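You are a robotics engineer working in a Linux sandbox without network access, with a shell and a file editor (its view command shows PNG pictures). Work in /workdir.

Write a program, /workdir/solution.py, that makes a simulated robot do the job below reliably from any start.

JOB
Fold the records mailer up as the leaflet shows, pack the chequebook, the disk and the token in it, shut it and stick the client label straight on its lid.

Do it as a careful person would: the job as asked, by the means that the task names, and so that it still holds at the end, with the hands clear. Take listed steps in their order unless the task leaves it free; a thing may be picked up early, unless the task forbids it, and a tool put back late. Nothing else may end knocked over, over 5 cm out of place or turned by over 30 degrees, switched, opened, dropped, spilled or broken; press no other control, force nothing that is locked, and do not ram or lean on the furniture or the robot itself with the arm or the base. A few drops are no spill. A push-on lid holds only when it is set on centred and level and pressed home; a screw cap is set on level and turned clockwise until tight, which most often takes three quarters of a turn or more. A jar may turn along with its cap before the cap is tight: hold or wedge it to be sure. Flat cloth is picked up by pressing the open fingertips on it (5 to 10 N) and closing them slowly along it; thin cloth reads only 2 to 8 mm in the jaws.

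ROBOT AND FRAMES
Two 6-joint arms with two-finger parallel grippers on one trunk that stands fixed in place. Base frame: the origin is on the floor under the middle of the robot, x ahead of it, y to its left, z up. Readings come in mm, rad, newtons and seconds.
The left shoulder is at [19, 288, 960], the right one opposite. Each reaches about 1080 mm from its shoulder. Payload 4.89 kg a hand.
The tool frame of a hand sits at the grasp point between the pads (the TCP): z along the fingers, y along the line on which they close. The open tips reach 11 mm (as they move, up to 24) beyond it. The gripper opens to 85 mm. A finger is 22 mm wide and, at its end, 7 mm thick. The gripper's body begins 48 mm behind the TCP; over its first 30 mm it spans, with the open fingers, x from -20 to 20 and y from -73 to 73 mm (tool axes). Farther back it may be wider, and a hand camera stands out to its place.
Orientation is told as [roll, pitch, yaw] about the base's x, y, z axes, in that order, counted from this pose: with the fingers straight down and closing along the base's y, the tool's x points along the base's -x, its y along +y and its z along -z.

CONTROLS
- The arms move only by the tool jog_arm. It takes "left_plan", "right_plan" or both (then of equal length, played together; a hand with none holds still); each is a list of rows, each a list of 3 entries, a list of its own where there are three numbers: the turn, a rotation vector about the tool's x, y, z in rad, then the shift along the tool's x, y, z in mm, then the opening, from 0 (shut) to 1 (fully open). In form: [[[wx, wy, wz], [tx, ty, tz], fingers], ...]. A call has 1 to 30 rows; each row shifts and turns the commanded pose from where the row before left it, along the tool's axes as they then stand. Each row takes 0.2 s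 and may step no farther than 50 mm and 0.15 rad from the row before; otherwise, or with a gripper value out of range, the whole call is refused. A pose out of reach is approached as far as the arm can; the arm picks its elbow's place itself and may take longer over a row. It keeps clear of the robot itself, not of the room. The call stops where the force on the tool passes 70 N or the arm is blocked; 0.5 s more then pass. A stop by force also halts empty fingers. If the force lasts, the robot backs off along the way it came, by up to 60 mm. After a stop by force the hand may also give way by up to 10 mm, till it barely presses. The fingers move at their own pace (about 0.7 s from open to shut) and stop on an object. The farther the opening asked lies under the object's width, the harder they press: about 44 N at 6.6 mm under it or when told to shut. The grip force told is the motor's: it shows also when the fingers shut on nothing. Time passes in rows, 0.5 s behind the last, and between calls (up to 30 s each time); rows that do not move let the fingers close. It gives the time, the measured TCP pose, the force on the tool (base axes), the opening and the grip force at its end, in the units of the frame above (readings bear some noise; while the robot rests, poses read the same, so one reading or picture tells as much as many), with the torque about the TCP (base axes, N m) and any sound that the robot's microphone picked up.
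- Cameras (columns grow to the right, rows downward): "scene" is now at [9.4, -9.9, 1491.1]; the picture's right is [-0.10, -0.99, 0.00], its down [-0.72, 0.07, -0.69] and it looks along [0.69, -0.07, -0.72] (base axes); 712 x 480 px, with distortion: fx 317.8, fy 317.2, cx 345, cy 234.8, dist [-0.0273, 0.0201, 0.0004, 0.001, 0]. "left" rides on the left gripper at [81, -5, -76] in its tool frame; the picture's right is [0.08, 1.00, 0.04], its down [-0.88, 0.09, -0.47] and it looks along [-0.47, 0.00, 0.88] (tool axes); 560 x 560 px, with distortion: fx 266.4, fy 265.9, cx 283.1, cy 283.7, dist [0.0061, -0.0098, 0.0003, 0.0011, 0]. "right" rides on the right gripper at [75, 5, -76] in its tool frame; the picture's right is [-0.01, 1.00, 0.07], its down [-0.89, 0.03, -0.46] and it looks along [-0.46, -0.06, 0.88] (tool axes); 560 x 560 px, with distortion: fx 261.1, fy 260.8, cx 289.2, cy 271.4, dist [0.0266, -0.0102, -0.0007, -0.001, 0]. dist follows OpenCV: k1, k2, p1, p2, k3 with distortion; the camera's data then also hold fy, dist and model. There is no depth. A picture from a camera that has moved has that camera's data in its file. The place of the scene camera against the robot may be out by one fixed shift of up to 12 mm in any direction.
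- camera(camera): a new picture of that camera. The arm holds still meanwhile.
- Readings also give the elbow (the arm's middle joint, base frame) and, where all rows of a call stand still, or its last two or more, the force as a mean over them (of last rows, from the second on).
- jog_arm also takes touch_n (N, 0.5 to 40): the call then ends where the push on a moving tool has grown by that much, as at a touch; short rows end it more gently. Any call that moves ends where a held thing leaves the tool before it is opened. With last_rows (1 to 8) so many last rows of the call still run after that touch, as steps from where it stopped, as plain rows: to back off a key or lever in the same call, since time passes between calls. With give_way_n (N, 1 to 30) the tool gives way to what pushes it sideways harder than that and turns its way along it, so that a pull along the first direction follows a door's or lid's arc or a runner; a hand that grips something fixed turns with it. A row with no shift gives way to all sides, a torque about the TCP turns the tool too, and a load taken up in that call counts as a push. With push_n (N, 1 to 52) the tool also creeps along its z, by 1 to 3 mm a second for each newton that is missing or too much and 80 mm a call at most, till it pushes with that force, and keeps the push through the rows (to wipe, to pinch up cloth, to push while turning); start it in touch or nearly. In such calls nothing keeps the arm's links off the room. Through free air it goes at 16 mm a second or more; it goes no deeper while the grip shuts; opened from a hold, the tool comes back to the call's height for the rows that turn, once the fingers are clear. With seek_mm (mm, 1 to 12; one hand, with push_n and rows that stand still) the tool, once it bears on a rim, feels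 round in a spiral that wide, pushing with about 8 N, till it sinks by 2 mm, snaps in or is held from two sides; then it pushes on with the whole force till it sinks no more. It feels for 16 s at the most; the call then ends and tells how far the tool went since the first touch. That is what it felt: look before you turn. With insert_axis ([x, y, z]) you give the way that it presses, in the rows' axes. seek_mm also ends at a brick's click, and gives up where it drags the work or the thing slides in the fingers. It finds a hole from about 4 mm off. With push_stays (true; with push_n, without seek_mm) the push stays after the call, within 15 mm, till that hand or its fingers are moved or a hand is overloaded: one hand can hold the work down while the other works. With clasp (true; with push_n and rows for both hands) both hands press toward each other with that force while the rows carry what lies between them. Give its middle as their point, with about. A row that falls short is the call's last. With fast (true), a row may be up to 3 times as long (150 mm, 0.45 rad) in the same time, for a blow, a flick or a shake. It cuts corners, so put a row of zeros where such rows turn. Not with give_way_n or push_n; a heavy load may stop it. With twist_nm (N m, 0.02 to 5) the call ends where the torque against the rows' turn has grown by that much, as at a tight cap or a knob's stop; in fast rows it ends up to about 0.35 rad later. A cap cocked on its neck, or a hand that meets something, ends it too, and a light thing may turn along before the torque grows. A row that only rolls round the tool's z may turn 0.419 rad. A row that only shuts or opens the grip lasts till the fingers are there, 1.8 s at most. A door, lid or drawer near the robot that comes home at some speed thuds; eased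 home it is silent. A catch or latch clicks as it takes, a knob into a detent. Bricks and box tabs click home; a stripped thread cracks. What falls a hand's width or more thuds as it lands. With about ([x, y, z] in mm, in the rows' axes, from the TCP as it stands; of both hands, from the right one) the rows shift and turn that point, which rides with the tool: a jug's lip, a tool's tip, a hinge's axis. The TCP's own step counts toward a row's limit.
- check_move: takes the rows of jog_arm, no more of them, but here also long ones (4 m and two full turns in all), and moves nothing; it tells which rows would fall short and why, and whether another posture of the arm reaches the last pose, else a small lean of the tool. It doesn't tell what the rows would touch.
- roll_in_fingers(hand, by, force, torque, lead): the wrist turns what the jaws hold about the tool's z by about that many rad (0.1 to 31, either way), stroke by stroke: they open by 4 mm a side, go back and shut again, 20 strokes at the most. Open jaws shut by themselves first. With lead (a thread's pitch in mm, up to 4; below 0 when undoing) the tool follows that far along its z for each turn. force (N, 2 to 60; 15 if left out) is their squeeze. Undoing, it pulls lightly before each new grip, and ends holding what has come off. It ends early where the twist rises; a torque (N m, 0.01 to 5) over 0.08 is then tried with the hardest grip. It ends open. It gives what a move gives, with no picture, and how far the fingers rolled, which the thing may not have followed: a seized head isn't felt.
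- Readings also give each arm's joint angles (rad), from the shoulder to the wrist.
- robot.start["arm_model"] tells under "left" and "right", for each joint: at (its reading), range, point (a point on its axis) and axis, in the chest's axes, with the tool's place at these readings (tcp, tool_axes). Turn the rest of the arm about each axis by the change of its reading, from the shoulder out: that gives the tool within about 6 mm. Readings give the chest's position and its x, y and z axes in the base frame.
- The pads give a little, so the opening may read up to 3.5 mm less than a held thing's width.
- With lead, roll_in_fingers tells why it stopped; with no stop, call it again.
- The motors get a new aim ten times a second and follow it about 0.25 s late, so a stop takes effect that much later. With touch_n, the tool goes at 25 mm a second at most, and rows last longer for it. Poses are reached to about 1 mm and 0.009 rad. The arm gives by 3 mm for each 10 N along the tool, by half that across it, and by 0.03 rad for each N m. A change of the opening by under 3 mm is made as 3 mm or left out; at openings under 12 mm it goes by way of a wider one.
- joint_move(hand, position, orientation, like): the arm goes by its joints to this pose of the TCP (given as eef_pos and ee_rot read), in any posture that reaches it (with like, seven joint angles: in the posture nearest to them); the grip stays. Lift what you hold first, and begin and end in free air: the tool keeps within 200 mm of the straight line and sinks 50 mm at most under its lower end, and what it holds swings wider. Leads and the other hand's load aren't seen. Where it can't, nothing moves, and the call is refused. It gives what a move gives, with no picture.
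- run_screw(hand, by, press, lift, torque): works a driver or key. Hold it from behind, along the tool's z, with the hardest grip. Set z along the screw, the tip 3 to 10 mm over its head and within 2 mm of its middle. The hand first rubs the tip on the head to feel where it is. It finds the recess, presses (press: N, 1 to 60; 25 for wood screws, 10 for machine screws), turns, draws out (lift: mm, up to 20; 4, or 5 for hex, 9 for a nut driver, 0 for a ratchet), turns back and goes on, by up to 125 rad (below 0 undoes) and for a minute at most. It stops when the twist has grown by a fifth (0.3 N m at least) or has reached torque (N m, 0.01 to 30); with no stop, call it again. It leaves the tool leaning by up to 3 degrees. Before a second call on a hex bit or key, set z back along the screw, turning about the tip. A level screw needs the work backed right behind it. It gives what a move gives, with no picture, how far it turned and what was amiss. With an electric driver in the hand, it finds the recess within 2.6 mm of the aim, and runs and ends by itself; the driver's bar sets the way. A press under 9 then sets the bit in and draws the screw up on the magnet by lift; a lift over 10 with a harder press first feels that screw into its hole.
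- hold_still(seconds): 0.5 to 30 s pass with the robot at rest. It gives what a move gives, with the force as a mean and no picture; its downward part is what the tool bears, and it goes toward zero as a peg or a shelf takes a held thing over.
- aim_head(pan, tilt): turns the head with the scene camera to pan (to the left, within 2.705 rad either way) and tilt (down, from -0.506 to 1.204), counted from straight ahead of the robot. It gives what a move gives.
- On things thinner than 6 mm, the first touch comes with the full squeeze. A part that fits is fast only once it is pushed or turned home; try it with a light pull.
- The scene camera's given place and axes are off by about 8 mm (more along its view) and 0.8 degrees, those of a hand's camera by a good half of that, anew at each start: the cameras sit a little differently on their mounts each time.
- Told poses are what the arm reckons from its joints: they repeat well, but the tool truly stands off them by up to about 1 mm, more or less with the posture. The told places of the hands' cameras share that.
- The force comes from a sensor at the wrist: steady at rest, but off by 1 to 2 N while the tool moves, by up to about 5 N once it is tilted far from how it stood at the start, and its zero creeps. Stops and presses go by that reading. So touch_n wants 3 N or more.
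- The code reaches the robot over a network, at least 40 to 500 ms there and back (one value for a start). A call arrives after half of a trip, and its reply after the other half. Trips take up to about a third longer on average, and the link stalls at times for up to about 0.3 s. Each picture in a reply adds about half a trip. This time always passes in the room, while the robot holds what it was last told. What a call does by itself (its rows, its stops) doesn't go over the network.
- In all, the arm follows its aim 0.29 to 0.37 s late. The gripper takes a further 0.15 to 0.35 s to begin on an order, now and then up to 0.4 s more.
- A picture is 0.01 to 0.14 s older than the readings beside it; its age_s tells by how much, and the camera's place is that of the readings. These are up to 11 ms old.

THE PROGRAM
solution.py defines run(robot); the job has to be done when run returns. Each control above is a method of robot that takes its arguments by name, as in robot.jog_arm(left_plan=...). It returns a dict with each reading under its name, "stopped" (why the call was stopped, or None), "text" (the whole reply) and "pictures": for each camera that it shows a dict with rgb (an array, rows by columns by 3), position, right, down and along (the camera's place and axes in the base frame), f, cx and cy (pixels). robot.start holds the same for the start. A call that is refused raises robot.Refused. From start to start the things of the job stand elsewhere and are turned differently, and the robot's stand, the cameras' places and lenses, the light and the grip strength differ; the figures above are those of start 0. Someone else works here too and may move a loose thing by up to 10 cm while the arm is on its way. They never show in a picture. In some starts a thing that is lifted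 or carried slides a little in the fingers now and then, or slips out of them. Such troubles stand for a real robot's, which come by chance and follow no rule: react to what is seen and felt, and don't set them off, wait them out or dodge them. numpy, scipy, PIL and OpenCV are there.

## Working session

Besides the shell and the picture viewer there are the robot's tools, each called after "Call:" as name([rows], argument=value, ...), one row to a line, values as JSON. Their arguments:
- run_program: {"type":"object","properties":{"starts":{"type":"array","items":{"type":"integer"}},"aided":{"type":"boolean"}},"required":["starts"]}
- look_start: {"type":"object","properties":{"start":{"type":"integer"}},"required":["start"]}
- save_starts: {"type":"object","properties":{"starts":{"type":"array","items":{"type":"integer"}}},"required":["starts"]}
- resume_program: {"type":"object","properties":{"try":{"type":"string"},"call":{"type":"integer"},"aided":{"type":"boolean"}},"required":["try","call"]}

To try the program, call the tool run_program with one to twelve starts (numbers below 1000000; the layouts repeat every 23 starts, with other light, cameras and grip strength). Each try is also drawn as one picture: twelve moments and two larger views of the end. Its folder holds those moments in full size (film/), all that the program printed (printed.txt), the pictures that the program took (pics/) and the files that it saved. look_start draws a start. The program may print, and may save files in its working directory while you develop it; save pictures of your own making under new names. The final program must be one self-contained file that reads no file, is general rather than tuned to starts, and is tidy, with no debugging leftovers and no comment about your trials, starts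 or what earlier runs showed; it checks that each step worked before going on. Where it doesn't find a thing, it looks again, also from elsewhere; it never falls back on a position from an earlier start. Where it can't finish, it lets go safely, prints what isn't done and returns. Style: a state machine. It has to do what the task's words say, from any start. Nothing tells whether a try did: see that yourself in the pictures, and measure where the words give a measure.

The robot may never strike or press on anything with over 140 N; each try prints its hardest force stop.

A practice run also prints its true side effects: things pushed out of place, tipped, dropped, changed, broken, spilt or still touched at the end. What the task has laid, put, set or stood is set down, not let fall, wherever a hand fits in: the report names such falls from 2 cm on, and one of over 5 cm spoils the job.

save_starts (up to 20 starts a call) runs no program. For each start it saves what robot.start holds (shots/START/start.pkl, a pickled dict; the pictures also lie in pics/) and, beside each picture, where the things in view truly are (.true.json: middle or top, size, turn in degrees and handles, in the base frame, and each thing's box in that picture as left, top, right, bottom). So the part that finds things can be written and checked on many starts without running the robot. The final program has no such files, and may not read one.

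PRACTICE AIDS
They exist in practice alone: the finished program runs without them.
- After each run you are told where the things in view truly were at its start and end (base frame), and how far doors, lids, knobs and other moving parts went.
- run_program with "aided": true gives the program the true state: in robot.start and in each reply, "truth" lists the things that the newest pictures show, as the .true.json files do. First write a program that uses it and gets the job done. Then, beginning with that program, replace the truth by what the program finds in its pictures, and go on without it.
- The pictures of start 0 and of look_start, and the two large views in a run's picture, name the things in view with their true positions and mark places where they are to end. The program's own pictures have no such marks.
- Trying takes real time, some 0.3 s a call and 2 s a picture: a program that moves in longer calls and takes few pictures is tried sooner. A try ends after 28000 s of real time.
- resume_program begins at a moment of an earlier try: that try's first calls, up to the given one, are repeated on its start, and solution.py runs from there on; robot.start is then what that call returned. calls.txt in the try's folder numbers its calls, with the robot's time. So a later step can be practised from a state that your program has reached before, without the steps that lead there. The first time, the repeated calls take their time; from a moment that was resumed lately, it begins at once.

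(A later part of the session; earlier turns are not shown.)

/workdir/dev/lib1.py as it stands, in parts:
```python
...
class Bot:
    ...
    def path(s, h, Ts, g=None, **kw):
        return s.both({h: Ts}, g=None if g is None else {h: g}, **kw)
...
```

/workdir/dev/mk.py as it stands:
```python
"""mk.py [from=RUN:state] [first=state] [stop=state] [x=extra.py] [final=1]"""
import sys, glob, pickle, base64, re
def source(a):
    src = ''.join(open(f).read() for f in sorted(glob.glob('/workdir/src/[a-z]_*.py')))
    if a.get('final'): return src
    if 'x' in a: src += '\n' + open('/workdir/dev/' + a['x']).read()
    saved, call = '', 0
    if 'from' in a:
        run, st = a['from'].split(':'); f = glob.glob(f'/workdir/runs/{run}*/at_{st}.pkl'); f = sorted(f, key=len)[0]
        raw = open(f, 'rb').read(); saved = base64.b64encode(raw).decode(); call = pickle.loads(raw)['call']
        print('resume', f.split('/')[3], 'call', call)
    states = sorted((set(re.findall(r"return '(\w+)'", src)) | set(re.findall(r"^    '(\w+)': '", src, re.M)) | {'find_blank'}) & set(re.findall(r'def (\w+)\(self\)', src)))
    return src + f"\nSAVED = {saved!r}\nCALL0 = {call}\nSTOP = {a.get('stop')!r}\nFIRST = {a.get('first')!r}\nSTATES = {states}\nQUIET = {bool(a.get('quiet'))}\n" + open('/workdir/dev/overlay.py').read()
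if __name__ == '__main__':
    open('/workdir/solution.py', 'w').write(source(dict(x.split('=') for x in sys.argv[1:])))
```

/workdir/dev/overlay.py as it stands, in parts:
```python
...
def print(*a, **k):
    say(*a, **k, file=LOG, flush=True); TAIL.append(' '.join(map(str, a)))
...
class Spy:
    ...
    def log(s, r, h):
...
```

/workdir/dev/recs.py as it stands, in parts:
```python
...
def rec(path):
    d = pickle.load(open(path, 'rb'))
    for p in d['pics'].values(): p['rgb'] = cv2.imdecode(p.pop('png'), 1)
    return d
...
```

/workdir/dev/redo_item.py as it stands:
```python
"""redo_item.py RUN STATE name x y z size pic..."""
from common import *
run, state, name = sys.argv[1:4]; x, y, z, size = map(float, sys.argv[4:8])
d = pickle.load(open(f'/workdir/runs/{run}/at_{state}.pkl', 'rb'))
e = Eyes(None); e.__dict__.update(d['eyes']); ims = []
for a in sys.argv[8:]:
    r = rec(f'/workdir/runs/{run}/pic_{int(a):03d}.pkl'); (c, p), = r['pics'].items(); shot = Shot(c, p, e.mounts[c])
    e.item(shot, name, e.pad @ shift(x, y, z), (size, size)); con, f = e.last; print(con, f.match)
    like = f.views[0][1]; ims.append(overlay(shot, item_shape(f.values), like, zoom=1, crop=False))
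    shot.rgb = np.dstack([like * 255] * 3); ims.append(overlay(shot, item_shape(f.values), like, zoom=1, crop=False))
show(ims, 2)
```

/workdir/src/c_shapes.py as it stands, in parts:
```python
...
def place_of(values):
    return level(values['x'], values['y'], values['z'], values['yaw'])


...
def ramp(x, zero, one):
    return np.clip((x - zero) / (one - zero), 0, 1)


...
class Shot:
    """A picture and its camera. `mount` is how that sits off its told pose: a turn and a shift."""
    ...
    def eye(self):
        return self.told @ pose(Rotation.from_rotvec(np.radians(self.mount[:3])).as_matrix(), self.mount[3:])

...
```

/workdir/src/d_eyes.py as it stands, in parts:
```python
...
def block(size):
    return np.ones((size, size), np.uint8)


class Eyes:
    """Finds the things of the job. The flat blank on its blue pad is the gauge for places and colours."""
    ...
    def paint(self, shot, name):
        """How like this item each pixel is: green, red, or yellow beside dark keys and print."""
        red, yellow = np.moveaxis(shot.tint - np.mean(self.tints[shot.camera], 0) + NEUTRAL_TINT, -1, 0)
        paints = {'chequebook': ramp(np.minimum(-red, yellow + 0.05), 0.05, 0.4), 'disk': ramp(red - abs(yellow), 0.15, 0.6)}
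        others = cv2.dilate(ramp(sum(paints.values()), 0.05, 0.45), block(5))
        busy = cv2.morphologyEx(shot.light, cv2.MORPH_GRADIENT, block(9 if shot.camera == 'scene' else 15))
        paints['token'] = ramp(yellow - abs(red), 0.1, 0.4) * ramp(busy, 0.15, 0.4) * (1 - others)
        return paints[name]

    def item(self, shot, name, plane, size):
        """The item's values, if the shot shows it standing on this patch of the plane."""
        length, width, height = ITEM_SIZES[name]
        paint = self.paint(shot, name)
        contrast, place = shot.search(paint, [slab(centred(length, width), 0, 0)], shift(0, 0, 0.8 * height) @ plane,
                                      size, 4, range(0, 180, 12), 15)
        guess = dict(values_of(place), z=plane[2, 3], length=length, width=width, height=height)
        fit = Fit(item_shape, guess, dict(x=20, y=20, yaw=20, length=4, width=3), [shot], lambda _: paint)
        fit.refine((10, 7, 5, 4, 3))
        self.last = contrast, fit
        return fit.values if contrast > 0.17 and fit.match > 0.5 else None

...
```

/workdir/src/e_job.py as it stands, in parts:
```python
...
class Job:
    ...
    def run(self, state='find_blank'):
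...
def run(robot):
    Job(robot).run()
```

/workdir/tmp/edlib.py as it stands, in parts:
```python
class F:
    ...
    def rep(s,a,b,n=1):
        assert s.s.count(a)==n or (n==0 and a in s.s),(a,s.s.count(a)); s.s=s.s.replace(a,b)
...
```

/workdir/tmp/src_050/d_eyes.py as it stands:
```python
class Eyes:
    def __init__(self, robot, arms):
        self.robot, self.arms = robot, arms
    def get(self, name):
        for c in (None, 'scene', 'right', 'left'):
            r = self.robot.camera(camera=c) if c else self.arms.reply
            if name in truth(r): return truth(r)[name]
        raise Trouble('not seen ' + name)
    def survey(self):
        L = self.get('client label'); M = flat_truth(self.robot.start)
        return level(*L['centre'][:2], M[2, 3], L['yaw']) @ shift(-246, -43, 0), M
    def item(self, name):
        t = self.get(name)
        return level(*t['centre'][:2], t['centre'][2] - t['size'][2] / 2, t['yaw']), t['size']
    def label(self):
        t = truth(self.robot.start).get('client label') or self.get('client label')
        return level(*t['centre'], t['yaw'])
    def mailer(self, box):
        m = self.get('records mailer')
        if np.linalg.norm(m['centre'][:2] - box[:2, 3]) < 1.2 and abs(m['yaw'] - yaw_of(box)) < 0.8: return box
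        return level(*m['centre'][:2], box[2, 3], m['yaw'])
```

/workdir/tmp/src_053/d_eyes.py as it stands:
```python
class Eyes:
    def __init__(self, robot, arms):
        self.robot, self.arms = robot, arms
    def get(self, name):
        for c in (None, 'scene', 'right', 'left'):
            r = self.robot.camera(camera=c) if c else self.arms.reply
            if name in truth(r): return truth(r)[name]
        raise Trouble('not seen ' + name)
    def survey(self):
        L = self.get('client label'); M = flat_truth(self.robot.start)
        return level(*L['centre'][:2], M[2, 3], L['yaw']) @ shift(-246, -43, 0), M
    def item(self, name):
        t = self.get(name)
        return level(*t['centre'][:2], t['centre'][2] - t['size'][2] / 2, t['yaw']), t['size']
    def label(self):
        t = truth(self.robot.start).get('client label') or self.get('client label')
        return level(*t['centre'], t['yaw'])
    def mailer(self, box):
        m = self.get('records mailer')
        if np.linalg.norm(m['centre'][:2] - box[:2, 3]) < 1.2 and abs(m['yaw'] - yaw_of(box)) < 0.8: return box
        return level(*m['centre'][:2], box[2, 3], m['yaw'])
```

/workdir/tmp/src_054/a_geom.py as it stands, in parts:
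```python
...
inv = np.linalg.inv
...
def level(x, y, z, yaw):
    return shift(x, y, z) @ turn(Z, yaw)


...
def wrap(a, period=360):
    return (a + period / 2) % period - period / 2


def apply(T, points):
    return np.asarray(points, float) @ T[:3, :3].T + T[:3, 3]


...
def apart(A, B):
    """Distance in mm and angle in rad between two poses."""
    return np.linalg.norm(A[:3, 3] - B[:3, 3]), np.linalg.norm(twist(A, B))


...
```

```bash
cd /workdir && cat > dev/ev_item2.py <<'EOF'
exec(open('/workdir/dev/common.py').read())
def one(run):
    e = Eyes(None); e.__dict__.update(pickle.load(open(run + '/at_fetch_blank.pkl', 'rb'))['eyes']); out = []
    for m in re.finditer(r'^(\d+) EYE item (\w+) \w+ c\S+ m\S+ w\S+ pad (\S+) (\S+) (\S+)', open(run + '/log.txt').read(), re.M):
        n, name, z = int(m[1]), m[2], float(m[5]); r = rec(f'{run}/pic_{n:03d}.pkl'); (c, p), = r['pics'].items(); t = r['truth'].get(name)
        if not t: continue
        shot = Shot(c, p, e.mounts[c]); rng = np.random.default_rng(n)
        if abs(t['centre'][2] - 8 - e.pad[2, 3] - z) > 9: continue
        kind = 'held' if z > 60 else 'inside' if z > 0 else 'far' if np.linalg.norm(shot.told[:3, 3] - t['centre']) > 280 else 'pre'
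        e.item(shot, name, level(*t['centre'][:2] + rng.uniform(-15, 15, 2), e.pad[2, 3] + z, rng.uniform(0, 90)), (200, 200))
        c, fit = e.last; w = fit.values; q = apply(inv(place_of(w)), t['centre'])
        out.append((kind + ' ' + name, f'{run[14:]} {n}', [c, fit.match, *q[:2], wrap(w['yaw'] - t['yaw'], 180), w['width'] - t['size'][1]]))
    return out
R = sum(Pool(2).map(one, [os.path.dirname(f) for f in sorted(glob.glob('/workdir/runs/*/at_fetch_blank.pkl')) if f[14:17] >= '054' and os.path.exists(os.path.dirname(f) + '/pic_001.pkl')]), [])
for k in sorted({x[0] for x in R}):
    r = [x for x in R if x[0] == k]; A = np.array([x[2] for x in r])
    print(f'{k:17}', len(r), 'con', np.sort(A[:, 0])[[0, len(r) // 2]], 'match', np.sort(A[:, 1])[[0, min(1, len(r) - 1), len(r) // 2]], r[A[:, 1].argmin()][1], 'mean', A[:, 2:].mean(0).round(1), 'max', abs(A[:, 2:]).max(0).round(1))
EOF
cd dev; python3 ev_item2.py; cd ..; cat > tmp/ed.py <<'EOF'
from edlib import F
with F('src/d_eyes.py') as f:
    f.rep("""        paint = self.paint(shot, name)
""", """        print_size = 2 * int(8 * shot.focus[0] / apart(shot.eye(), plane)[0]) + 1
        paint = cv2.morphologyEx(cv2.medianBlur(self.paint(shot, name).astype(np.float32), 3), cv2.MORPH_CLOSE, block(print_size))
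""")
EOF
PYTHONPATH=tmp python3 tmp/ed.py; cd dev; echo; python3 ev_item2.py;  python3 ev_item.py | grep -E "^(far|pre|scene)"
```

```text
far chequebook    16 con [0.3  0.46] match [0.67 0.78 1.  ] 054_start1 19 mean [ 0.7  2.   0.2 -2.1] max [ 7.7 11.2  2.   6.2]
far disk          16 con [0.44 0.59] match [0.87 0.87 1.  ] 054_start23 269 mean [ 0.1  0.3  0.2 -1.5] max [1.6 1.8 2.3 3.7]
far token         18 con [0.38 0.6 ] match [0.64 0.88 1.  ] 054_start57 18 mean [-0.   0.9  0.1 -1.9] max [3.9 7.7 1.8 3. ]
held chequebook   6 con [0.44 0.52] match [0.92 0.94 0.98] 054_start57 267 mean [-0.1  0.1 -0.1 -1.3] max [2.  0.4 0.7 2.1]
held disk         6 con [0.55 0.6 ] match [0.79 0.93 0.96] 054_start23 279 mean [-2.2  0.   0.  -2.8] max [8.2 0.9 0.4 3.3]
held token        6 con [0.47 0.51] match [0.89 0.9  0.95] 054_start57 299 mean [-0.4  0.2  0.4 -2.3] max [1.7 0.9 0.8 2.4]
inside chequebook 6 con [0.41 0.51] match [0.87 0.93 1.  ] 054_start22 286 mean [ 1.2  0.2  0.1 -0.5] max [2.  0.5 0.3 0.9]
inside disk       6 con [0.59 0.62] match [1. 1. 1.] 054_start1 280 mean [-0.8  0.1 -0.1 -1.7] max [1.3 0.7 0.8 2.3]
inside token      6 con [0.54 0.58] match [0.95 1.   1.  ] 054_start22 318 mean [-1.3 -0.1  0.1 -1.5] max [1.6 0.8 0.8 1.7]
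pre chequebook    14 con [0.38 0.48] match [1. 1. 1.] 054_start1 21 mean [-0.2 -0.  -0.1 -0.8] max [2.7 1.1 0.6 2.4]
pre disk          15 con [0.47 0.59] match [0.94 0.96 1.  ] 054_start23 272 mean [ 0.1  0.   0.1 -2. ] max [3.2 0.7 0.7 3.3]
pre token         16 con [0.35 0.49] match [0.74 0.95 1.  ] 054_start22 306 mean [-0.5 -0.   0.  -1.6] max [2.2 0.9 0.5 2.4]

far chequebook    16 con [0.3  0.47] match [0.69 0.8  1.  ] 054_start1 19 mean [ 0.7  2.   0.2 -2.1] max [ 7.6 11.1  2.   6.2]
far disk          16 con [0.44 0.61] match [0.83 0.87 1.  ] 054_start23 269 mean [ 0.2  0.3  0.2 -1.5] max [1.6 1.8 2.4 3.7]
far token         18 con [0.52 0.71] match [0.64 0.69 1.  ] 054_start57 18 mean [-0.1  1.   0.2 -1.8] max [3.8 7.7 3.3 3. ]
held chequebook   6 con [0.46 0.53] match [0.92 0.94 0.96] 054_start57 267 mean [-0.1  0.1 -0.1 -1.3] max [2.  0.4 0.7 2. ]
held disk         6 con [0.5  0.58] match [0.79 0.93 0.96] 054_start23 279 mean [-2.2  0.   0.  -2.8] max [8.2 0.9 0.4 3.4]
held token        6 con [0.64 0.75] match [0.87 0.9  0.93] 054_start57 299 mean [-0.5  0.2  0.4 -2.2] max [1.8 0.9 0.8 2.4]
inside chequebook 6 con [0.42 0.52] match [0.87 0.93 1.  ] 054_start22 286 mean [ 1.2  0.2  0.1 -0.5] max [2.  0.5 0.4 0.9]
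inside disk       6 con [0.59 0.62] match [1. 1. 1.] 054_start1 280 mean [-0.8  0.1 -0.1 -1.7] max [1.3 0.7 0.8 2.3]
inside token      6 con [0.68 0.85] match [0.95 1.   1.  ] 054_start22 318 mean [-1.3 -0.1  0.1 -1.5] max [1.6 0.8 0.8 1.7]
pre chequebook    14 con [0.4  0.49] match [1. 1. 1.] 054_start1 21 mean [-0.2 -0.  -0.1 -0.8] max [2.7 1.1 0.6 2.4]
pre disk          15 con [0.49 0.6 ] match [0.96 0.96 1.  ] 054_start23 272 mean [ 0.1  0.   0.1 -2. ] max [3.5 0.7 0.8 3.3]
pre token         16 con [0.6  0.76] match [0.8  0.81 1.  ] 054_start19 285 mean [-0.7 -0.   0.  -1.6] max [4.8 0.9 0.5 2.4]
far chequebook    6 contrast [0.34 0.48] match [0.67 0.77 0.78] 0_start2/rec_003.pkl mean [-2.9  0.9 -0.  -3.2] max [9.5 7.7 1.2 6.4]
far disk          5 contrast [0.38 0.55] match [0.97 1.   1.  ] 0_start2/rec_003.pkl mean [-0.5 -0.5 -0.4 -1.8] max [1.6 1.5 0.8 2.4]
far token         11 contrast [0.59 0.7 ] match [0.58 0.64 0.71] 3_start53/rec_003.pkl mean [-0.9 -2.   0.2 -1. ] max [2.6 5.6 1.4 2.6]
pre chequebook    29 contrast [0.22 0.49] match [0.05 0.8  1.  ] 3_start55/rec_265.pkl mean [ 0.  -0.5 -1.2 -1. ] max [ 5.  16.2 32.8  2.6]
pre disk          28 contrast [0.42 0.58] match [0.69 0.88 1.  ] 0_start5/rec_312.pkl mean [-0.5 -0.   0.1 -2.1] max [8.4 1.  0.8 3.7]
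pre token         28 contrast [0.33 0.7 ] match [0.68 0.72 1.  ] 0_start5/rec_328.pkl mean [ 0.3 -0.1  0.1 -1.6] max [5.5 1.5 0.8 2.6]
scene chequebook  16 contrast [0.26 0.44] match [0.52 0.57 0.8 ] 3_start35/rec_016.pkl mean [-1.8  4.   0.  -0.3] max [12.5 15.8  2.3  3.9]
scene disk        16 contrast [0.22 0.56] match [0.8  0.89 1.  ] 0_start5/rec_016.pkl mean [-1.6  0.5  0.5 -1.5] max [5.4 3.3 2.8 3.6]
scene token       16 contrast [0.35 0.67] match [0.45 0.5  0.74] 3_start60/rec_018.pkl mean [-4.9  0.6  0.3 -0.6] max [10.1  9.8  5.3  1. ]
```

```bash
cd /workdir && cat > tmp/ed.py <<'EOF'
from edlib import F
with F('src/d_eyes.py') as f:
    f.rep("""        paints['token'] = ramp(yellow - abs(red), 0.1, 0.4) * ramp(busy, 0.15, 0.4) * (1 - others)
""", """        wood = np.clip(np.percentile(yellow - abs(red), 85), 0.1, 0.25)
        paints['token'] = ramp(yellow - abs(red) - wood, 0, 0.3) * ramp(busy, 0.15, 0.4) * (1 - others)
""")
EOF
PYTHONPATH=tmp python3 tmp/ed.py; cd dev; python3 ev_item2.py | grep token;  python3 ev_item.py | grep -E "^(far|pre|scene) token"; python3 redo_item.py 054_start19 pack token -390 -30 -2 640 279 281
```

```text
far token         18 con [0.56 0.72] match [0.62 0.64 0.98] 054_start19 18 mean [-0.3  1.1  0.3 -1.7] max [5.7 7.7 2.8 3. ]
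held token        6 con [0.74 0.76] match [0.87 0.9  0.95] 054_start57 299 mean [-0.5  0.2  0.4 -2.3] max [1.8 0.9 0.8 2.4]
inside token      6 con [0.81 0.84] match [0.95 1.   1.  ] 054_start22 318 mean [-1.3 -0.1  0.1 -1.5] max [1.6 0.8 0.8 1.7]
pre token         16 con [0.47 0.76] match [0.8  0.82 1.  ] 054_start19 285 mean [-0.7 -0.   0.  -1.6] max [4.8 0.9 0.5 2.4]
far token         11 contrast [0.54 0.63] match [0.58 0.62 0.71] 3_start53/rec_003.pkl mean [-0.8 -2.3  0.3 -0.9] max [2.6 8.3 1.9 2.4]
pre token         28 contrast [0.32 0.7 ] match [0.68 0.82 1.  ] 3_start60/rec_306.pkl mean [ 0.4 -0.1  0.1 -1.6] max [5.6 1.5 0.7 2.6]
scene token       16 contrast [0.35 0.67] match [0.45 0.5  0.71] 3_start60/rec_018.pkl mean [-4.9  0.6  0.3 -0.6] max [10.1  9.8  5.3  1.1]
0.5880905389785767 1.0
0.5905091166496277 1.0
```

```bash
cd /workdir && python3 dev/mk.py
```

```text
(no output)
```

Call:
run_program(starts=[16,55,7,8,12,39,44,27], aided=true)

```text
start 16: the program ran to its end; ended at 684 s after 366 calls; force stops 0; side effects: none; picture: runs/055_start16/film.png
truly, at the start (base frame, mm): records mailer middle [824.0, -462.0, 747.0], turned -31.0 degrees; chequebook middle [746.0, -166.0, 753.0], turned -122.0 degrees; records mailer inside top [826.0, -459.0, 749.0], turned -31.0 degrees; disk middle [654.0, -23.0, 752.0], turned 165.0 degrees; token middle [771.0, -50.0, 754.0], turned -92.0 degrees; client label middle [1062.0, -513.0, 816.0], turned -49.0 degrees; records mailer left front ear middle [678.0, -482.0, 747.0], turned to -0.0 degrees (shut 90.0, open 0.0); records mailer left inner wall middle [652.0, -358.0, 747.0], turned to -0.0 degrees (shut 90.0, open 0.0); records mailer left wall top middle [684.0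, -377.0, 747.0], turned to -0.0 degrees (shut 90.0, open 0.0); records mailer left outer wall middle [716.0, -397.0, 747.0], turned to 0.0 degrees (shut 90.0, open 0.0); records mailer front wall middle [775.0, -542.0, 747.0], turned to 0.0 degrees (shut 90.0, open 0.0)
truly, at the end (base frame, mm): client label middle [694.0, -221.0, 816.0], turned -91.0 degrees; records mailer right wall top middle [688.0, -288.0, 817.0], turned to 83.4 degrees (shut 90.0, open 0.0); records mailer left wall top middle [689.0, -112.0, 816.0], turned to 87.3 degrees (shut 90.0, open 0.0); records mailer right front ear middle [655.0, -287.0, 781.0], turned to 89.5 degrees (shut 90.0, open 0.0); records mailer right lid wing middle [690.0, -280.0, 788.0], turned to 89.2 degrees (shut 90.0, open 0.0); records mailer left lid wing middle [691.0, -120.0, 788.0], turned to 89.2 degrees (shut 90.0, open 0.0); records mailer right outer wall middle [688.0, -291.0, 782.0], turned to 89.6 degrees (shut 90.0, open 0.0); records mailer left outer wall middle [689.0, -109.0, 782.0], turned to 89.6 degrees (shut 90.0, open 0.0); records mailer right inner wall middle [688.0, -284.0, 783.0], turned to 95.9 degrees (shut 90.0, open 0.0); records mailer left inner wall middle [689.0, -116.0, 783.0], turned to 92.1 degrees (shut 90.0, open 0.0); records mailer lid middle [689.0, -200.0, 814.0], turned to 91.5 degrees (shut 90.0, open 0.0); records mailer front wall middle [629.0, -200.0, 781.0], turned to 89.4 degrees (shut 90.0, open 0.0); records mailer tuck flap middle [632.0, -200.0, 781.0], turned to 88.1 degrees (shut 90.0, open 0.0); records mailer back wall middle [747.0, -200.0, 782.0], turned to 90.8 degrees (shut 90.0, open 0.0); blue desk pad middle [867.0, -359.0, 744.0], turned -49.0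 degrees
truly, parts that move: records mailer left front ear turns from 90 (shut) to 0 (open) degrees: -0 at the start, -78.3 to 172 on the way, 89.5 at the end; records mailer left inner wall turns from 90 (shut) to 0 (open) degrees: -0 at the start, -0 to 108.2 on the way, 92.1 at the end; records mailer left wall top turns from 90 (shut) to 0 (open) degrees: -0 at the start, -0 to 88.2 on the way, 87.3 at the end; records mailer left outer wall turns from 90 (shut) to 0 (open) degrees: 0 at the start, 0 to 90.3 on the way, 89.6 at the end; records mailer front wall turns from 90 (shut) to 0 (open) degrees: 0 at the start, 0 to 161.5 on the way, 89.4 at the end; records mailer left back ear turns from 90 (shut) to 0 (open) degrees: 0 at the start, -75.9 to 166.2 on the way, 89.5 at the end; records mailer back wall turns from 90 (shut) to 0 (open) degrees: -0 at the start, -0.6 to 160.8 on the way, 90.8 at the end; records mailer left lid wing turns from 90 (shut) to 0 (open) degrees: 0 at the start, 0 to 163.6 on the way, 89.2 at the end
== press_label call 342 t=654

start 55: the program ran to its end; ended at 724 s after 372 calls; force stops 0; side effects: none; picture: runs/055_start55/film.png
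truly, at the start (base frame, mm): records mailer middle [794.0, -229.0, 746.0], turned -36.0 degrees; chequebook middle [701.0, 14.0, 752.0], turned 147.0 degrees; records mailer inside top [796.0, -225.0, 748.0], turned -36.0 degrees; disk middle [567.0, 52.0, 753.0], turned 80.0 degrees; token middle [635.0, 130.0, 753.0], turned -137.0 degrees; client label middle [1068.0, -272.0, 816.0], turned -38.0 degrees; records mailer left front ear middle [647.0, -235.0, 747.0], turned to 0.1 degrees (shut 90.0, open 0.0); records mailer front wall middle [738.0, -304.0, 746.0], turned to 0.0 degrees (shut 90.0, open 0.0); records mailer left outer wall middle [693.0, -154.0, 746.0], turned to -0.0 degrees (shut 90.0, open 0.0); records mailer left wall top middle [662.0, -132.0, 746.0], turned to 0.0 degrees (shut 90.0, open 0.0); records mailer left inner wall middle [632.0, -109.0, 746.0], turned to 0.0 degrees (shut 90.0, open 0.0); records mailer left lid wing middle [819.0, -17.0, 746.0], turned to 0.0 degrees (shut 90.0, open 0.0); records mailer right front ear middle [830.0, -370.0, 746.0], turned to -0.0 degrees (shut 90.0, open 0.0); records mailer left back ear middle [757.0, -87.0, 746.0], turned to 0.0 degrees (shut 90.0, open 0.0)
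truly, at the end (base frame, mm): client label middle [655.0, -46.0, 815.0], turned -80.0 degrees; records mailer left wall top middle [632.0, 58.0, 815.0], turned to 93.5 degrees (shut 90.0, open 0.0); records mailer right wall top middle [662.0, -114.0, 816.0], turned to 82.5 degrees (shut 90.0, open 0.0); records mailer left lid wing middle [635.0, 51.0, 788.0], turned to 89.1 degrees (shut 90.0, open 0.0); records mailer right lid wing middle [662.0, -106.0, 788.0], turned to 89.2 degrees (shut 90.0, open 0.0); records mailer left outer wall middle [631.0, 62.0, 781.0], turned to 89.6 degrees (shut 90.0, open 0.0); records mailer right outer wall middle [663.0, -118.0, 781.0], turned to 89.6 degrees (shut 90.0, open 0.0); records mailer left inner wall middle [633.0, 55.0, 781.0], turned to 85.9 degrees (shut 90.0, open 0.0); records mailer right inner wall middle [662.0, -111.0, 782.0], turned to 96.9 degrees (shut 90.0, open 0.0); records mailer lid middle [648.0, -28.0, 813.0], turned to 91.2 degrees (shut 90.0, open 0.0); records mailer front wall middle [589.0, -38.0, 781.0], turned to 89.4 degrees (shut 90.0, open 0.0); records mailer tuck flap middle [592.0, -38.0, 780.0], turned to 88.4 degrees (shut 90.0, open 0.0); records mailer back wall middle [705.0, -18.0, 781.0], turned to 90.8 degrees (shut 90.0, open 0.0); blue desk pad middle [848.0, -156.0, 743.0], turned -38.0 degrees
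truly, parts that move: records mailer left front ear turns from 90 (shut) to 0 (open) degrees: 0.1 at the start, -78.4 to 171.7 on the way, 89.5 at the end; records mailer front wall turns from 90 (shut) to 0 (open) degrees: 0 at the start, 0 to 161.5 on the way, 89.4 at the end; records mailer left outer wall turns from 90 (shut) to 0 (open) degrees: -0 at the start, -0 to 90.4 on the way, 89.6 at the end; records mailer left wall top turns from 90 (shut) to 0 (open) degrees: 0 at the start, 0 to 94.5 on the way, 93.5 at the end; records mailer left inner wall turns from 90 (shut) to 0 (open) degrees: 0 at the start, 0 to 109.8 on the way, 85.9 at the end; records mailer left lid wing turns from 90 (shut) to 0 (open) degrees: 0 at the start, 0 to 161 on the way, 89.1 at the end; records mailer right front ear turns from 90 (shut) to 0 (open) degrees: -0 at the start, -78.4 to 170 on the way, 89.5 at the end; records mailer left back ear turns from 90 (shut) to 0 (open) degrees: 0 at the start, -75.9 to 166 on the way, 89.5 at the end
== press_label call 348 t=692

start 7: the program ran to its end; ended at 856 s after 380 calls; force stops 0; side effects: none; picture: runs/055_start7/film.png
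truly, at the start (base frame, mm): records mailer middle [803.0, -289.0, 750.0], turned -2.0 degrees; chequebook middle [459.0, -281.0, 756.0], turned -11.0 degrees; records mailer inside top [804.0, -285.0, 751.0], turned -2.0 degrees; disk middle [591.0, -112.0, 756.0], turned -25.0 degrees; token middle [528.0, -28.0, 756.0], turned 14.0 degrees; client label middle [1062.0, -185.0, 819.0], turned -8.0 degrees; mailer leaflet middle [852.0, 175.0, 877.0], turned -7.0 degrees; records mailer left front ear middle [686.0, -376.0, 750.0], turned to -0.0 degrees (shut 90.0, open 0.0); records mailer left inner wall middle [603.0, -280.0, 750.0], turned to -0.0 degrees (shut 90.0, open 0.0); records mailer left lid wing middle [706.0, -99.0, 750.0], turned to 0.0 degrees (shut 90.0, open 0.0); records mailer left wall top middle [640.0, -282.0, 750.0], turned to -0.0 degrees (shut 90.0, open 0.0); records mailer tuck flap middle [815.0, -15.0, 750.0], turned to -0.0 degrees (shut 90.0, open 0.0); records mailer left outer wall middle [678.0, -283.0, 750.0], turned to 0.0 degrees (shut 90.0, open 0.0); records mailer lid middle [811.0, -103.0, 750.0], turned to -0.0 degrees (shut 90.0, open 0.0); records mailer left back ear middle [694.0, -192.0, 750.0], turned to 0.0 degrees (shut 90.0, open 0.0); records mailer front wall middle [799.0, -382.0, 750.0], turned to 0.0 degrees (shut 90.0, open 0.0)
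truly, at the end (base frame, mm): client label middle [582.0, -214.0, 819.0], turned -62.0 degrees; records mailer right wall top middle [610.0, -278.0, 820.0], turned to 79.8 degrees (shut 90.0, open 0.0); records mailer left wall top middle [529.0, -123.0, 819.0], turned to 94.1 degrees (shut 90.0, open 0.0); records mailer right front ear middle [581.0, -294.0, 783.0], turned to 89.5 degrees (shut 90.0, open 0.0); records mailer right lid wing middle [608.0, -271.0, 791.0], turned to 89.2 degrees (shut 90.0, open 0.0); records mailer left lid wing middle [534.0, -129.0, 791.0], turned to 88.6 degrees (shut 90.0, open 0.0); records mailer right outer wall middle [611.0, -281.0, 785.0], turned to 89.7 degrees (shut 90.0, open 0.0); records mailer left outer wall middle [527.0, -120.0, 785.0], turned to 89.6 degrees (shut 90.0, open 0.0); records mailer right inner wall middle [608.0, -275.0, 786.0], turned to 99.5 degrees (shut 90.0, open 0.0); records mailer left inner wall middle [530.0, -126.0, 784.0], turned to 85.8 degrees (shut 90.0, open 0.0); records mailer lid middle [570.0, -200.0, 817.0], turned to 91.5 degrees (shut 90.0, open 0.0); records mailer front wall middle [517.0, -228.0, 784.0], turned to 89.4 degrees (shut 90.0, open 0.0); records mailer tuck flap middle [519.0, -227.0, 783.0], turned to 88.1 degrees (shut 90.0, open 0.0); records mailer back wall middle [621.0, -174.0, 785.0], turned to 90.8 degrees (shut 90.0, open 0.0); blue desk pad middle [814.0, -197.0, 746.0], turned -8.0 degrees
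truly, parts that move: records mailer left front ear turns from 90 (shut) to 0 (open) degrees: -0 at the start, -73.7 to 168.2 on the way, 89.5 at the end; records mailer left inner wall turns from 90 (shut) to 0 (open) degrees: -0 at the start, -0 to 105.6 on the way, 85.8 at the end; records mailer left lid wing turns from 90 (shut) to 0 (open) degrees: 0 at the start, 0 to 160.3 on the way, 88.6 at the end; records mailer left wall top turns from 90 (shut) to 0 (open) degrees: -0 at the start, -0 to 99.4 on the way, 94.1 at the end; records mailer tuck flap turns from 90 (shut) to 0 (open) degrees: -0 at the start, -0.9 to 129.3 on the way, 88.1 at the end; records mailer left outer wall turns from 90 (shut) to 0 (open) degrees: 0 at the start, 0 to 90.4 on the way, 89.6 at the end; records mailer lid turns from 90 (shut) to 0 (open) degrees: -0 at the start, -51.1 to 91.5 on the way, 91.5 at the end; records mailer left back ear turns from 90 (shut) to 0 (open) degrees: 0 at the start, -59.2 to 169.6 on the way, 89.5 at the end
== press_label call 356 t=816

start 8: the program ran to its end; ended at 865 s after 368 calls; force stops 0; side effects: none; picture: runs/055_start8/film.png
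truly, at the start (base frame, mm): records mailer middle [743.0, -444.0, 747.0], turned -55.0 degrees; chequebook middle [744.0, -166.0, 753.0], turned -91.0 degrees; records mailer inside top [746.0, -442.0, 748.0], turned -55.0 degrees; disk middle [596.0, -110.0, 753.0], turned 7.0 degrees; token middle [731.0, -36.0, 753.0], turned 51.0 degrees; client label middle [1005.0, -536.0, 816.0], turned -48.0 degrees; records mailer left front ear middle [602.0, -404.0, 747.0], turned to -0.0 degrees (shut 90.0, open 0.0); records mailer front wall middle [667.0, -498.0, 747.0], turned to 0.0 degrees (shut 90.0, open 0.0); records mailer left inner wall middle [628.0, -280.0, 747.0], turned to -0.0 degrees (shut 90.0, open 0.0); records mailer left wall top middle [649.0, -311.0, 747.0], turned to -0.0 degrees (shut 90.0, open 0.0); records mailer right front ear middle [733.0, -590.0, 747.0], turned to -0.0 degrees (shut 90.0, open 0.0); records mailer left outer wall middle [671.0, -342.0, 747.0], turned to 0.0 degrees (shut 90.0, open 0.0); records mailer left back ear middle [753.0, -298.0, 747.0], turned to 0.0 degrees (shut 90.0, open 0.0); records mailer left lid wing middle [835.0, -252.0, 747.0], turned to 0.0 degrees (shut 90.0, open 0.0)
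truly, at the end (base frame, mm): client label middle [632.0, -250.0, 815.0], turned -92.0 degrees; records mailer right wall top middle [624.0, -318.0, 816.0], turned to 90.1 degrees (shut 90.0, open 0.0); records mailer left wall top middle [633.0, -142.0, 816.0], turned to 90.1 degrees (shut 90.0, open 0.0); records mailer right front ear middle [591.0, -316.0, 780.0], turned to 89.5 degrees (shut 90.0, open 0.0); records mailer right lid wing middle [626.0, -310.0, 788.0], turned to 89.2 degrees (shut 90.0, open 0.0); records mailer right outer wall middle [624.0, -321.0, 781.0], turned to 89.6 degrees (shut 90.0, open 0.0); records mailer right inner wall middle [624.0, -314.0, 782.0], turned to 89.3 degrees (shut 90.0, open 0.0); records mailer left lid wing middle [634.0, -150.0, 788.0], turned to 89.2 degrees (shut 90.0, open 0.0); records mailer left outer wall middle [633.0, -139.0, 781.0], turned to 89.6 degrees (shut 90.0, open 0.0); records mailer left inner wall middle [633.0, -146.0, 782.0], turned to 89.3 degrees (shut 90.0, open 0.0); records mailer lid middle [629.0, -230.0, 813.0], turned to 91.5 degrees (shut 90.0, open 0.0); records mailer front wall middle [569.0, -227.0, 781.0], turned to 89.4 degrees (shut 90.0, open 0.0); records mailer tuck flap middle [572.0, -227.0, 780.0], turned to 88.1 degrees (shut 90.0, open 0.0); records mailer back wall middle [687.0, -233.0, 781.0], turned to 90.8 degrees (shut 90.0, open 0.0); blue desk pad middle [809.0, -384.0, 743.0], turned -48.0 degrees
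truly, parts that move: records mailer left front ear turns from 90 (shut) to 0 (open) degrees: -0 at the start, -76.6 to 172 on the way, 89.5 at the end; records mailer front wall turns from 90 (shut) to 0 (open) degrees: 0 at the start, 0 to 161.3 on the way, 89.4 at the end; records mailer left inner wall turns from 90 (shut) to 0 (open) degrees: -0 at the start, -0 to 99.6 on the way, 89.3 at the end; records mailer left wall top turns from 90 (shut) to 0 (open) degrees: -0 at the start, -0 to 97.1 on the way, 90.1 at the end; records mailer right front ear turns from 90 (shut) to 0 (open) degrees: -0 at the start, -76.6 to 172 on the way, 89.5 at the end; records mailer left outer wall turns from 90 (shut) to 0 (open) degrees: 0 at the start, 0 to 90.4 on the way, 89.6 at the end; records mailer left back ear turns from 90 (shut) to 0 (open) degrees: 0 at the start, -63.8 to 164.2 on the way, 89.5 at the end; records mailer left lid wing turns from 90 (shut) to 0 (open) degrees: 0 at the start, 0 to 163.4 on the way, 89.2 at the end
== press_label call 344 t=823

start 12: the program ran to its end; ended at 882 s after 392 calls; force stops 0; side effects: none; picture: runs/055_start12/film.png
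truly, at the start (base frame, mm): records mailer middle [778.0, -176.0, 736.0], turned -36.0 degrees; chequebook middle [682.0, 89.0, 743.0], turned -70.0 degrees; records mailer inside top [780.0, -173.0, 738.0], turned -36.0 degrees; disk middle [529.0, 32.0, 743.0], turned -143.0 degrees; token middle [751.0, 164.0, 743.0], turned 28.0 degrees; client label middle [1051.0, -231.0, 805.0], turned -42.0 degrees; records mailer front wall middle [723.0, -251.0, 736.0], turned to 0.0 degrees (shut 90.0, open 0.0); records mailer left front ear middle [632.0, -183.0, 736.0], turned to -0.0 degrees (shut 90.0, open 0.0); records mailer right front ear middle [816.0, -317.0, 736.0], turned to -0.0 degrees (shut 90.0, open 0.0); records mailer left outer wall middle [677.0, -102.0, 736.0], turned to 0.0 degrees (shut 90.0, open 0.0); records mailer right outer wall middle [879.0, -250.0, 736.0], turned to 0.0 degrees (shut 90.0, open 0.0); records mailer left wall top middle [646.0, -80.0, 736.0], turned to -0.0 degrees (shut 90.0, open 0.0); records mailer right wall top middle [910.0, -272.0, 736.0], turned to -0.0 degrees (shut 90.0, open 0.0); records mailer left inner wall middle [616.0, -58.0, 736.0], turned to -0.0 degrees (shut 90.0, open 0.0); records mailer back wall middle [833.0, -100.0, 736.0], turned to -0.0 degrees (shut 90.0, open 0.0); blue desk pad middle [838.0, -101.0, 733.0], turned -42.0 degrees
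truly, at the end (base frame, mm): client label middle [646.0, 20.0, 805.0], turned -85.0 degrees; records mailer left wall top middle [632.0, 126.0, 806.0], turned to 86.0 degrees (shut 90.0, open 0.0); records mailer right wall top middle [647.0, -49.0, 805.0], turned to 89.7 degrees (shut 90.0, open 0.0); records mailer left lid wing middle [634.0, 119.0, 777.0], turned to 89.2 degrees (shut 90.0, open 0.0); records mailer right lid wing middle [648.0, -41.0, 777.0], turned to 88.7 degrees (shut 90.0, open 0.0); records mailer left outer wall middle [632.0, 130.0, 771.0], turned to 89.6 degrees (shut 90.0, open 0.0); records mailer right outer wall middle [647.0, -52.0, 771.0], turned to 89.6 degrees (shut 90.0, open 0.0); records mailer left inner wall middle [633.0, 122.0, 772.0], turned to 93.4 degrees (shut 90.0, open 0.0); records mailer right inner wall middle [647.0, -45.0, 771.0], turned to 90.1 degrees (shut 90.0, open 0.0); records mailer lid middle [640.0, 39.0, 803.0], turned to 91.5 degrees (shut 90.0, open 0.0); records mailer front wall middle [580.0, 34.0, 771.0], turned to 89.4 degrees (shut 90.0, open 0.0); records mailer tuck flap middle [584.0, 34.0, 770.0], turned to 88.1 degrees (shut 90.0, open 0.0); records mailer back wall middle [698.0, 44.0, 771.0], turned to 90.8 degrees (shut 90.0, open 0.0); blue desk pad middle [839.0, -102.0, 733.0], turned -42.0 degrees
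truly, parts that move: records mailer front wall turns from 90 (shut) to 0 (open) degrees: 0 at the start, 0 to 161.7 on the way, 89.4 at the end; records mailer left front ear turns from 90 (shut) to 0 (open) degrees: -0 at the start, -78.9 to 172 on the way, 89.5 at the end; records mailer right front ear turns from 90 (shut) to 0 (open) degrees: -0 at the start, -78.9 to 172 on the way, 89.5 at the end; records mailer left outer wall turns from 90 (shut) to 0 (open) degrees: 0 at the start, 0 to 90.4 on the way, 89.6 at the end; records mailer right outer wall turns from 90 (shut) to 0 (open) degrees: 0 at the start, 0 to 90.4 on the way, 89.6 at the end; records mailer left wall top turns from 90 (shut) to 0 (open) degrees: -0 at the start, -0 to 97.9 on the way, 86 at the end; records mailer right wall top turns from 90 (shut) to 0 (open) degrees: -0 at the start, -0 to 97.8 on the way, 89.7 at the end; records mailer left inner wall turns from 90 (shut) to 0 (open) degrees: -0 at the start, -0 to 115.1 on the way, 93.4 at the end
== press_label call 368 t=842
fetch_blank: the right hand lost what it held

start 39: the program ran to its end; ended at 733 s after 393 calls; force stops 0; side effects: none; picture: runs/055_start39/film.png
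truly, at the start (base frame, mm): records mailer middle [824.0, -462.0, 747.0], turned -31.0 degrees; chequebook middle [746.0, -166.0, 753.0], turned -122.0 degrees; records mailer inside top [826.0, -459.0, 749.0], turned -31.0 degrees; disk middle [654.0, -23.0, 752.0], turned 165.0 degrees; token middle [771.0, -50.0, 754.0], turned -92.0 degrees; client label middle [1062.0, -513.0, 816.0], turned -49.0 degrees; records mailer left inner wall middle [652.0, -358.0, 747.0], turned to -0.0 degrees (shut 90.0, open 0.0); records mailer left front ear middle [678.0, -482.0, 747.0], turned to -0.0 degrees (shut 90.0, open 0.0); records mailer left wall top middle [684.0, -377.0, 747.0], turned to -0.0 degrees (shut 90.0, open 0.0); records mailer left outer wall middle [716.0, -397.0, 747.0], turned to 0.0 degrees (shut 90.0, open 0.0); records mailer left back ear middle [774.0, -324.0, 747.0], turned to 0.0 degrees (shut 90.0, open 0.0); records mailer front wall middle [775.0, -542.0, 747.0], turned to 0.0 degrees (shut 90.0, open 0.0); records mailer back wall middle [872.0, -382.0, 747.0], turned to -0.0 degrees (shut 90.0, open 0.0); blue desk pad middle [867.0, -359.0, 744.0], turned -49.0 degrees; records mailer left lid wing middle [830.0, -249.0, 747.0], turned to 0.0 degrees (shut 90.0, open 0.0)
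truly, at the end (base frame, mm): client label middle [688.0, -215.0, 816.0], turned -95.0 degrees; records mailer right wall top middle [677.0, -282.0, 816.0], turned to 87.1 degrees (shut 90.0, open 0.0); records mailer left wall top middle [691.0, -107.0, 816.0], turned to 88.4 degrees (shut 90.0, open 0.0); records mailer right lid wing middle [679.0, -274.0, 788.0], turned to 89.2 degrees (shut 90.0, open 0.0); records mailer left lid wing middle [692.0, -115.0, 788.0], turned to 89.2 degrees (shut 90.0, open 0.0); records mailer right outer wall middle [676.0, -285.0, 782.0], turned to 89.6 degrees (shut 90.0, open 0.0); records mailer left outer wall middle [691.0, -103.0, 782.0], turned to 89.6 degrees (shut 90.0, open 0.0); records mailer right inner wall middle [677.0, -278.0, 783.0], turned to 92.3 degrees (shut 90.0, open 0.0); records mailer left inner wall middle [691.0, -111.0, 782.0], turned to 91.0 degrees (shut 90.0, open 0.0); records mailer lid middle [684.0, -194.0, 814.0], turned to 91.5 degrees (shut 90.0, open 0.0); records mailer front wall middle [625.0, -189.0, 781.0], turned to 89.4 degrees (shut 90.0, open 0.0); records mailer tuck flap middle [628.0, -190.0, 781.0], turned to 88.1 degrees (shut 90.0, open 0.0); records mailer back wall middle [742.0, -199.0, 782.0], turned to 90.8 degrees (shut 90.0, open 0.0); blue desk pad middle [867.0, -359.0, 744.0], turned -49.0 degrees
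truly, parts that move: records mailer left inner wall turns from 90 (shut) to 0 (open) degrees: -0 at the start, -0 to 102.1 on the way, 91 at the end; records mailer left front ear turns from 90 (shut) to 0 (open) degrees: -0 at the start, -78.1 to 169.8 on the way, 89.5 at the end; records mailer left wall top turns from 90 (shut) to 0 (open) degrees: -0 at the start, -0 to 94.1 on the way, 88.4 at the end; records mailer left outer wall turns from 90 (shut) to 0 (open) degrees: 0 at the start, 0 to 90.3 on the way, 89.6 at the end; records mailer left back ear turns from 90 (shut) to 0 (open) degrees: 0 at the start, -75.1 to 167.3 on the way, 89.5 at the end; records mailer front wall turns from 90 (shut) to 0 (open) degrees: 0 at the start, 0 to 161.5 on the way, 89.4 at the end; records mailer back wall turns from 90 (shut) to 0 (open) degrees: -0 at the start, -0.6 to 160.7 on the way, 90.8 at the end; records mailer left lid wing turns from 90 (shut) to 0 (open) degrees: 0 at the start, 0 to 163.6 on the way, 89.2 at the end
== press_label call 369 t=702
clear_space: the right hand lost what it held
clear_space: the right hand lost what it held

start 44: the program ran to its end; ended at 736 s after 378 calls; force stops 0; side effects: none; picture: runs/055_start44/film.png
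truly, at the start (base frame, mm): records mailer middle [729.0, -474.0, 734.0], turned -41.0 degrees; chequebook middle [610.0, -216.0, 740.0], turned -62.0 degrees; records mailer inside top [732.0, -471.0, 736.0], turned -41.0 degrees; disk middle [577.0, -84.0, 739.0], turned 129.0 degrees; token middle [681.0, -71.0, 741.0], turned -69.0 degrees; client label middle [998.0, -547.0, 803.0], turned -45.0 degrees; records mailer left front ear middle [583.0, -468.0, 734.0], turned to 0.1 degrees (shut 90.0, open 0.0); records mailer front wall middle [668.0, -544.0, 734.0], turned to 0.0 degrees (shut 90.0, open 0.0); records mailer left outer wall middle [634.0, -391.0, 734.0], turned to -0.0 degrees (shut 90.0, open 0.0); records mailer left wall top middle [606.0, -366.0, 734.0], turned to 0.0 degrees (shut 90.0, open 0.0); records mailer right front ear middle [755.0, -618.0, 734.0], turned to -0.0 degrees (shut 90.0, open 0.0); records mailer left inner wall middle [578.0, -342.0, 734.0], turned to 0.0 degrees (shut 90.0, open 0.0); records mailer right outer wall middle [824.0, -556.0, 734.0], turned to 0.0 degrees (shut 90.0, open 0.0); records mailer left back ear middle [704.0, -329.0, 734.0], turned to 0.0 degrees (shut 90.0, open 0.0)
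truly, at the end (base frame, mm): client label middle [613.0, -284.0, 803.0], turned -86.0 degrees; records mailer right wall top middle [611.0, -351.0, 804.0], turned to 83.7 degrees (shut 90.0, open 0.0); records mailer left wall top middle [601.0, -176.0, 803.0], turned to 93.3 degrees (shut 90.0, open 0.0); records mailer right lid wing middle [612.0, -343.0, 775.0], turned to 89.2 degrees (shut 90.0, open 0.0); records mailer right outer wall middle [611.0, -354.0, 769.0], turned to 89.6 degrees (shut 90.0, open 0.0); records mailer left lid wing middle [603.0, -183.0, 775.0], turned to 89.1 degrees (shut 90.0, open 0.0); records mailer right inner wall middle [611.0, -347.0, 770.0], turned to 95.6 degrees (shut 90.0, open 0.0); records mailer left outer wall middle [601.0, -172.0, 769.0], turned to 89.6 degrees (shut 90.0, open 0.0); records mailer left inner wall middle [601.0, -179.0, 769.0], turned to 86.1 degrees (shut 90.0, open 0.0); records mailer lid middle [607.0, -263.0, 801.0], turned to 91.1 degrees (shut 90.0, open 0.0); records mailer front wall middle [547.0, -267.0, 768.0], turned to 89.4 degrees (shut 90.0, open 0.0); records mailer tuck flap middle [550.0, -267.0, 768.0], turned to 88.5 degrees (shut 90.0, open 0.0); records mailer back wall middle [664.0, -260.0, 769.0], turned to 90.8 degrees (shut 90.0, open 0.0); blue desk pad middle [793.0, -407.0, 731.0], turned -45.0 degrees
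truly, parts that move: records mailer left front ear turns from 90 (shut) to 0 (open) degrees: 0.1 at the start, -77.9 to 169.8 on the way, 89.5 at the end; records mailer front wall turns from 90 (shut) to 0 (open) degrees: 0 at the start, 0 to 161.4 on the way, 89.4 at the end; records mailer left outer wall turns from 90 (shut) to 0 (open) degrees: -0 at the start, -0 to 90.4 on the way, 89.6 at the end; records mailer left wall top turns from 90 (shut) to 0 (open) degrees: 0 at the start, 0 to 94.3 on the way, 93.3 at the end; records mailer right front ear turns from 90 (shut) to 0 (open) degrees: -0 at the start, -77.9 to 171.5 on the way, 89.5 at the end; records mailer left inner wall turns from 90 (shut) to 0 (open) degrees: 0 at the start, 0 to 110 on the way, 86.1 at the end; records mailer right outer wall turns from 90 (shut) to 0 (open) degrees: 0 at the start, 0 to 90.4 on the way, 89.6 at the end; records mailer left back ear turns from 90 (shut) to 0 (open) degrees: 0 at the start, -76.9 to 167.7 on the way, 89.5 at the end
== press_label call 354 t=704

start 27: the program ran to its end; ended at 919 s after 419 calls; force stops 0; side effects: none; picture: runs/055_start27/film.png
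truly, at the start (base frame, mm): records mailer middle [724.0, -493.0, 731.0], turned -66.0 degrees; chequebook middle [618.0, -160.0, 737.0], turned 179.0 degrees; records mailer inside top [728.0, -492.0, 732.0], turned -66.0 degrees; disk middle [524.0, -163.0, 737.0], turned -65.0 degrees; token middle [750.0, -129.0, 737.0], turned -161.0 degrees; client label middle [983.0, -598.0, 800.0], turned -52.0 degrees; records mailer front wall middle [639.0, -531.0, 731.0], turned to 0.0 degrees (shut 90.0, open 0.0); records mailer left front ear middle [594.0, -426.0, 731.0], turned to -0.0 degrees (shut 90.0, open 0.0); records mailer right front ear middle [685.0, -635.0, 731.0], turned to -0.0 degrees (shut 90.0, open 0.0); records mailer left outer wall middle [674.0, -378.0, 731.0], turned to 0.0 degrees (shut 90.0, open 0.0); records mailer left inner wall middle [644.0, -310.0, 731.0], turned to -0.0 degrees (shut 90.0, open 0.0); records mailer left wall top middle [659.0, -344.0, 731.0], turned to -0.0 degrees (shut 90.0, open 0.0); records mailer right outer wall middle [774.0, -608.0, 731.0], turned to 0.0 degrees (shut 90.0, open 0.0)
truly, at the end (base frame, mm): client label middle [630.0, -288.0, 799.0], turned -96.0 degrees; records mailer right wall top middle [619.0, -355.0, 800.0], turned to 82.7 degrees (shut 90.0, open 0.0); records mailer left wall top middle [637.0, -181.0, 800.0], turned to 93.3 degrees (shut 90.0, open 0.0); records mailer right lid wing middle [621.0, -348.0, 772.0], turned to 89.2 degrees (shut 90.0, open 0.0); records mailer right outer wall middle [618.0, -359.0, 766.0], turned to 89.6 degrees (shut 90.0, open 0.0); records mailer right inner wall middle [619.0, -351.0, 767.0], turned to 96.7 degrees (shut 90.0, open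 0.0); records mailer left lid wing middle [637.0, -189.0, 772.0], turned to 89.2 degrees (shut 90.0, open 0.0); records mailer left outer wall middle [637.0, -177.0, 766.0], turned to 89.6 degrees (shut 90.0, open 0.0); records mailer left inner wall middle [636.0, -185.0, 766.0], turned to 86.1 degrees (shut 90.0, open 0.0); records mailer lid middle [628.0, -268.0, 798.0], turned to 91.5 degrees (shut 90.0, open 0.0); records mailer front wall middle [569.0, -262.0, 765.0], turned to 89.4 degrees (shut 90.0, open 0.0); records mailer tuck flap middle [572.0, -262.0, 764.0], turned to 88.1 degrees (shut 90.0, open 0.0); records mailer back wall middle [686.0, -274.0, 766.0], turned to 90.8 degrees (shut 90.0, open 0.0); blue desk pad middle [796.0, -435.0, 727.0], turned -52.0 degrees
truly, parts that move: records mailer front wall turns from 90 (shut) to 0 (open) degrees: 0 at the start, 0 to 161.1 on the way, 89.4 at the end; records mailer left front ear turns from 90 (shut) to 0 (open) degrees: -0 at the start, -76.8 to 171.9 on the way, 89.5 at the end; records mailer right front ear turns from 90 (shut) to 0 (open) degrees: -0 at the start, -76.8 to 172 on the way, 89.5 at the end; records mailer left outer wall turns from 90 (shut) to 0 (open) degrees: 0 at the start, 0 to 90.4 on the way, 89.6 at the end; records mailer left inner wall turns from 90 (shut) to 0 (open) degrees: -0 at the start, -0 to 99.6 on the way, 86.1 at the end; records mailer left wall top turns from 90 (shut) to 0 (open) degrees: -0 at the start, -0 to 97.4 on the way, 93.3 at the end; records mailer right outer wall turns from 90 (shut) to 0 (open) degrees: 0 at the start, 0 to 90.4 on the way, 89.6 at the end; records mailer back wall turns from 90 (shut) to 0 (open) degrees: -0 at the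 start, -0.5 to 160.8 on the way, 90.8 at the end
== press_label call 395 t=880
clear_space: the right hand lost what it held
clear_space: the right hand lost what it held
pack: the chequebook is not in the jaws
```

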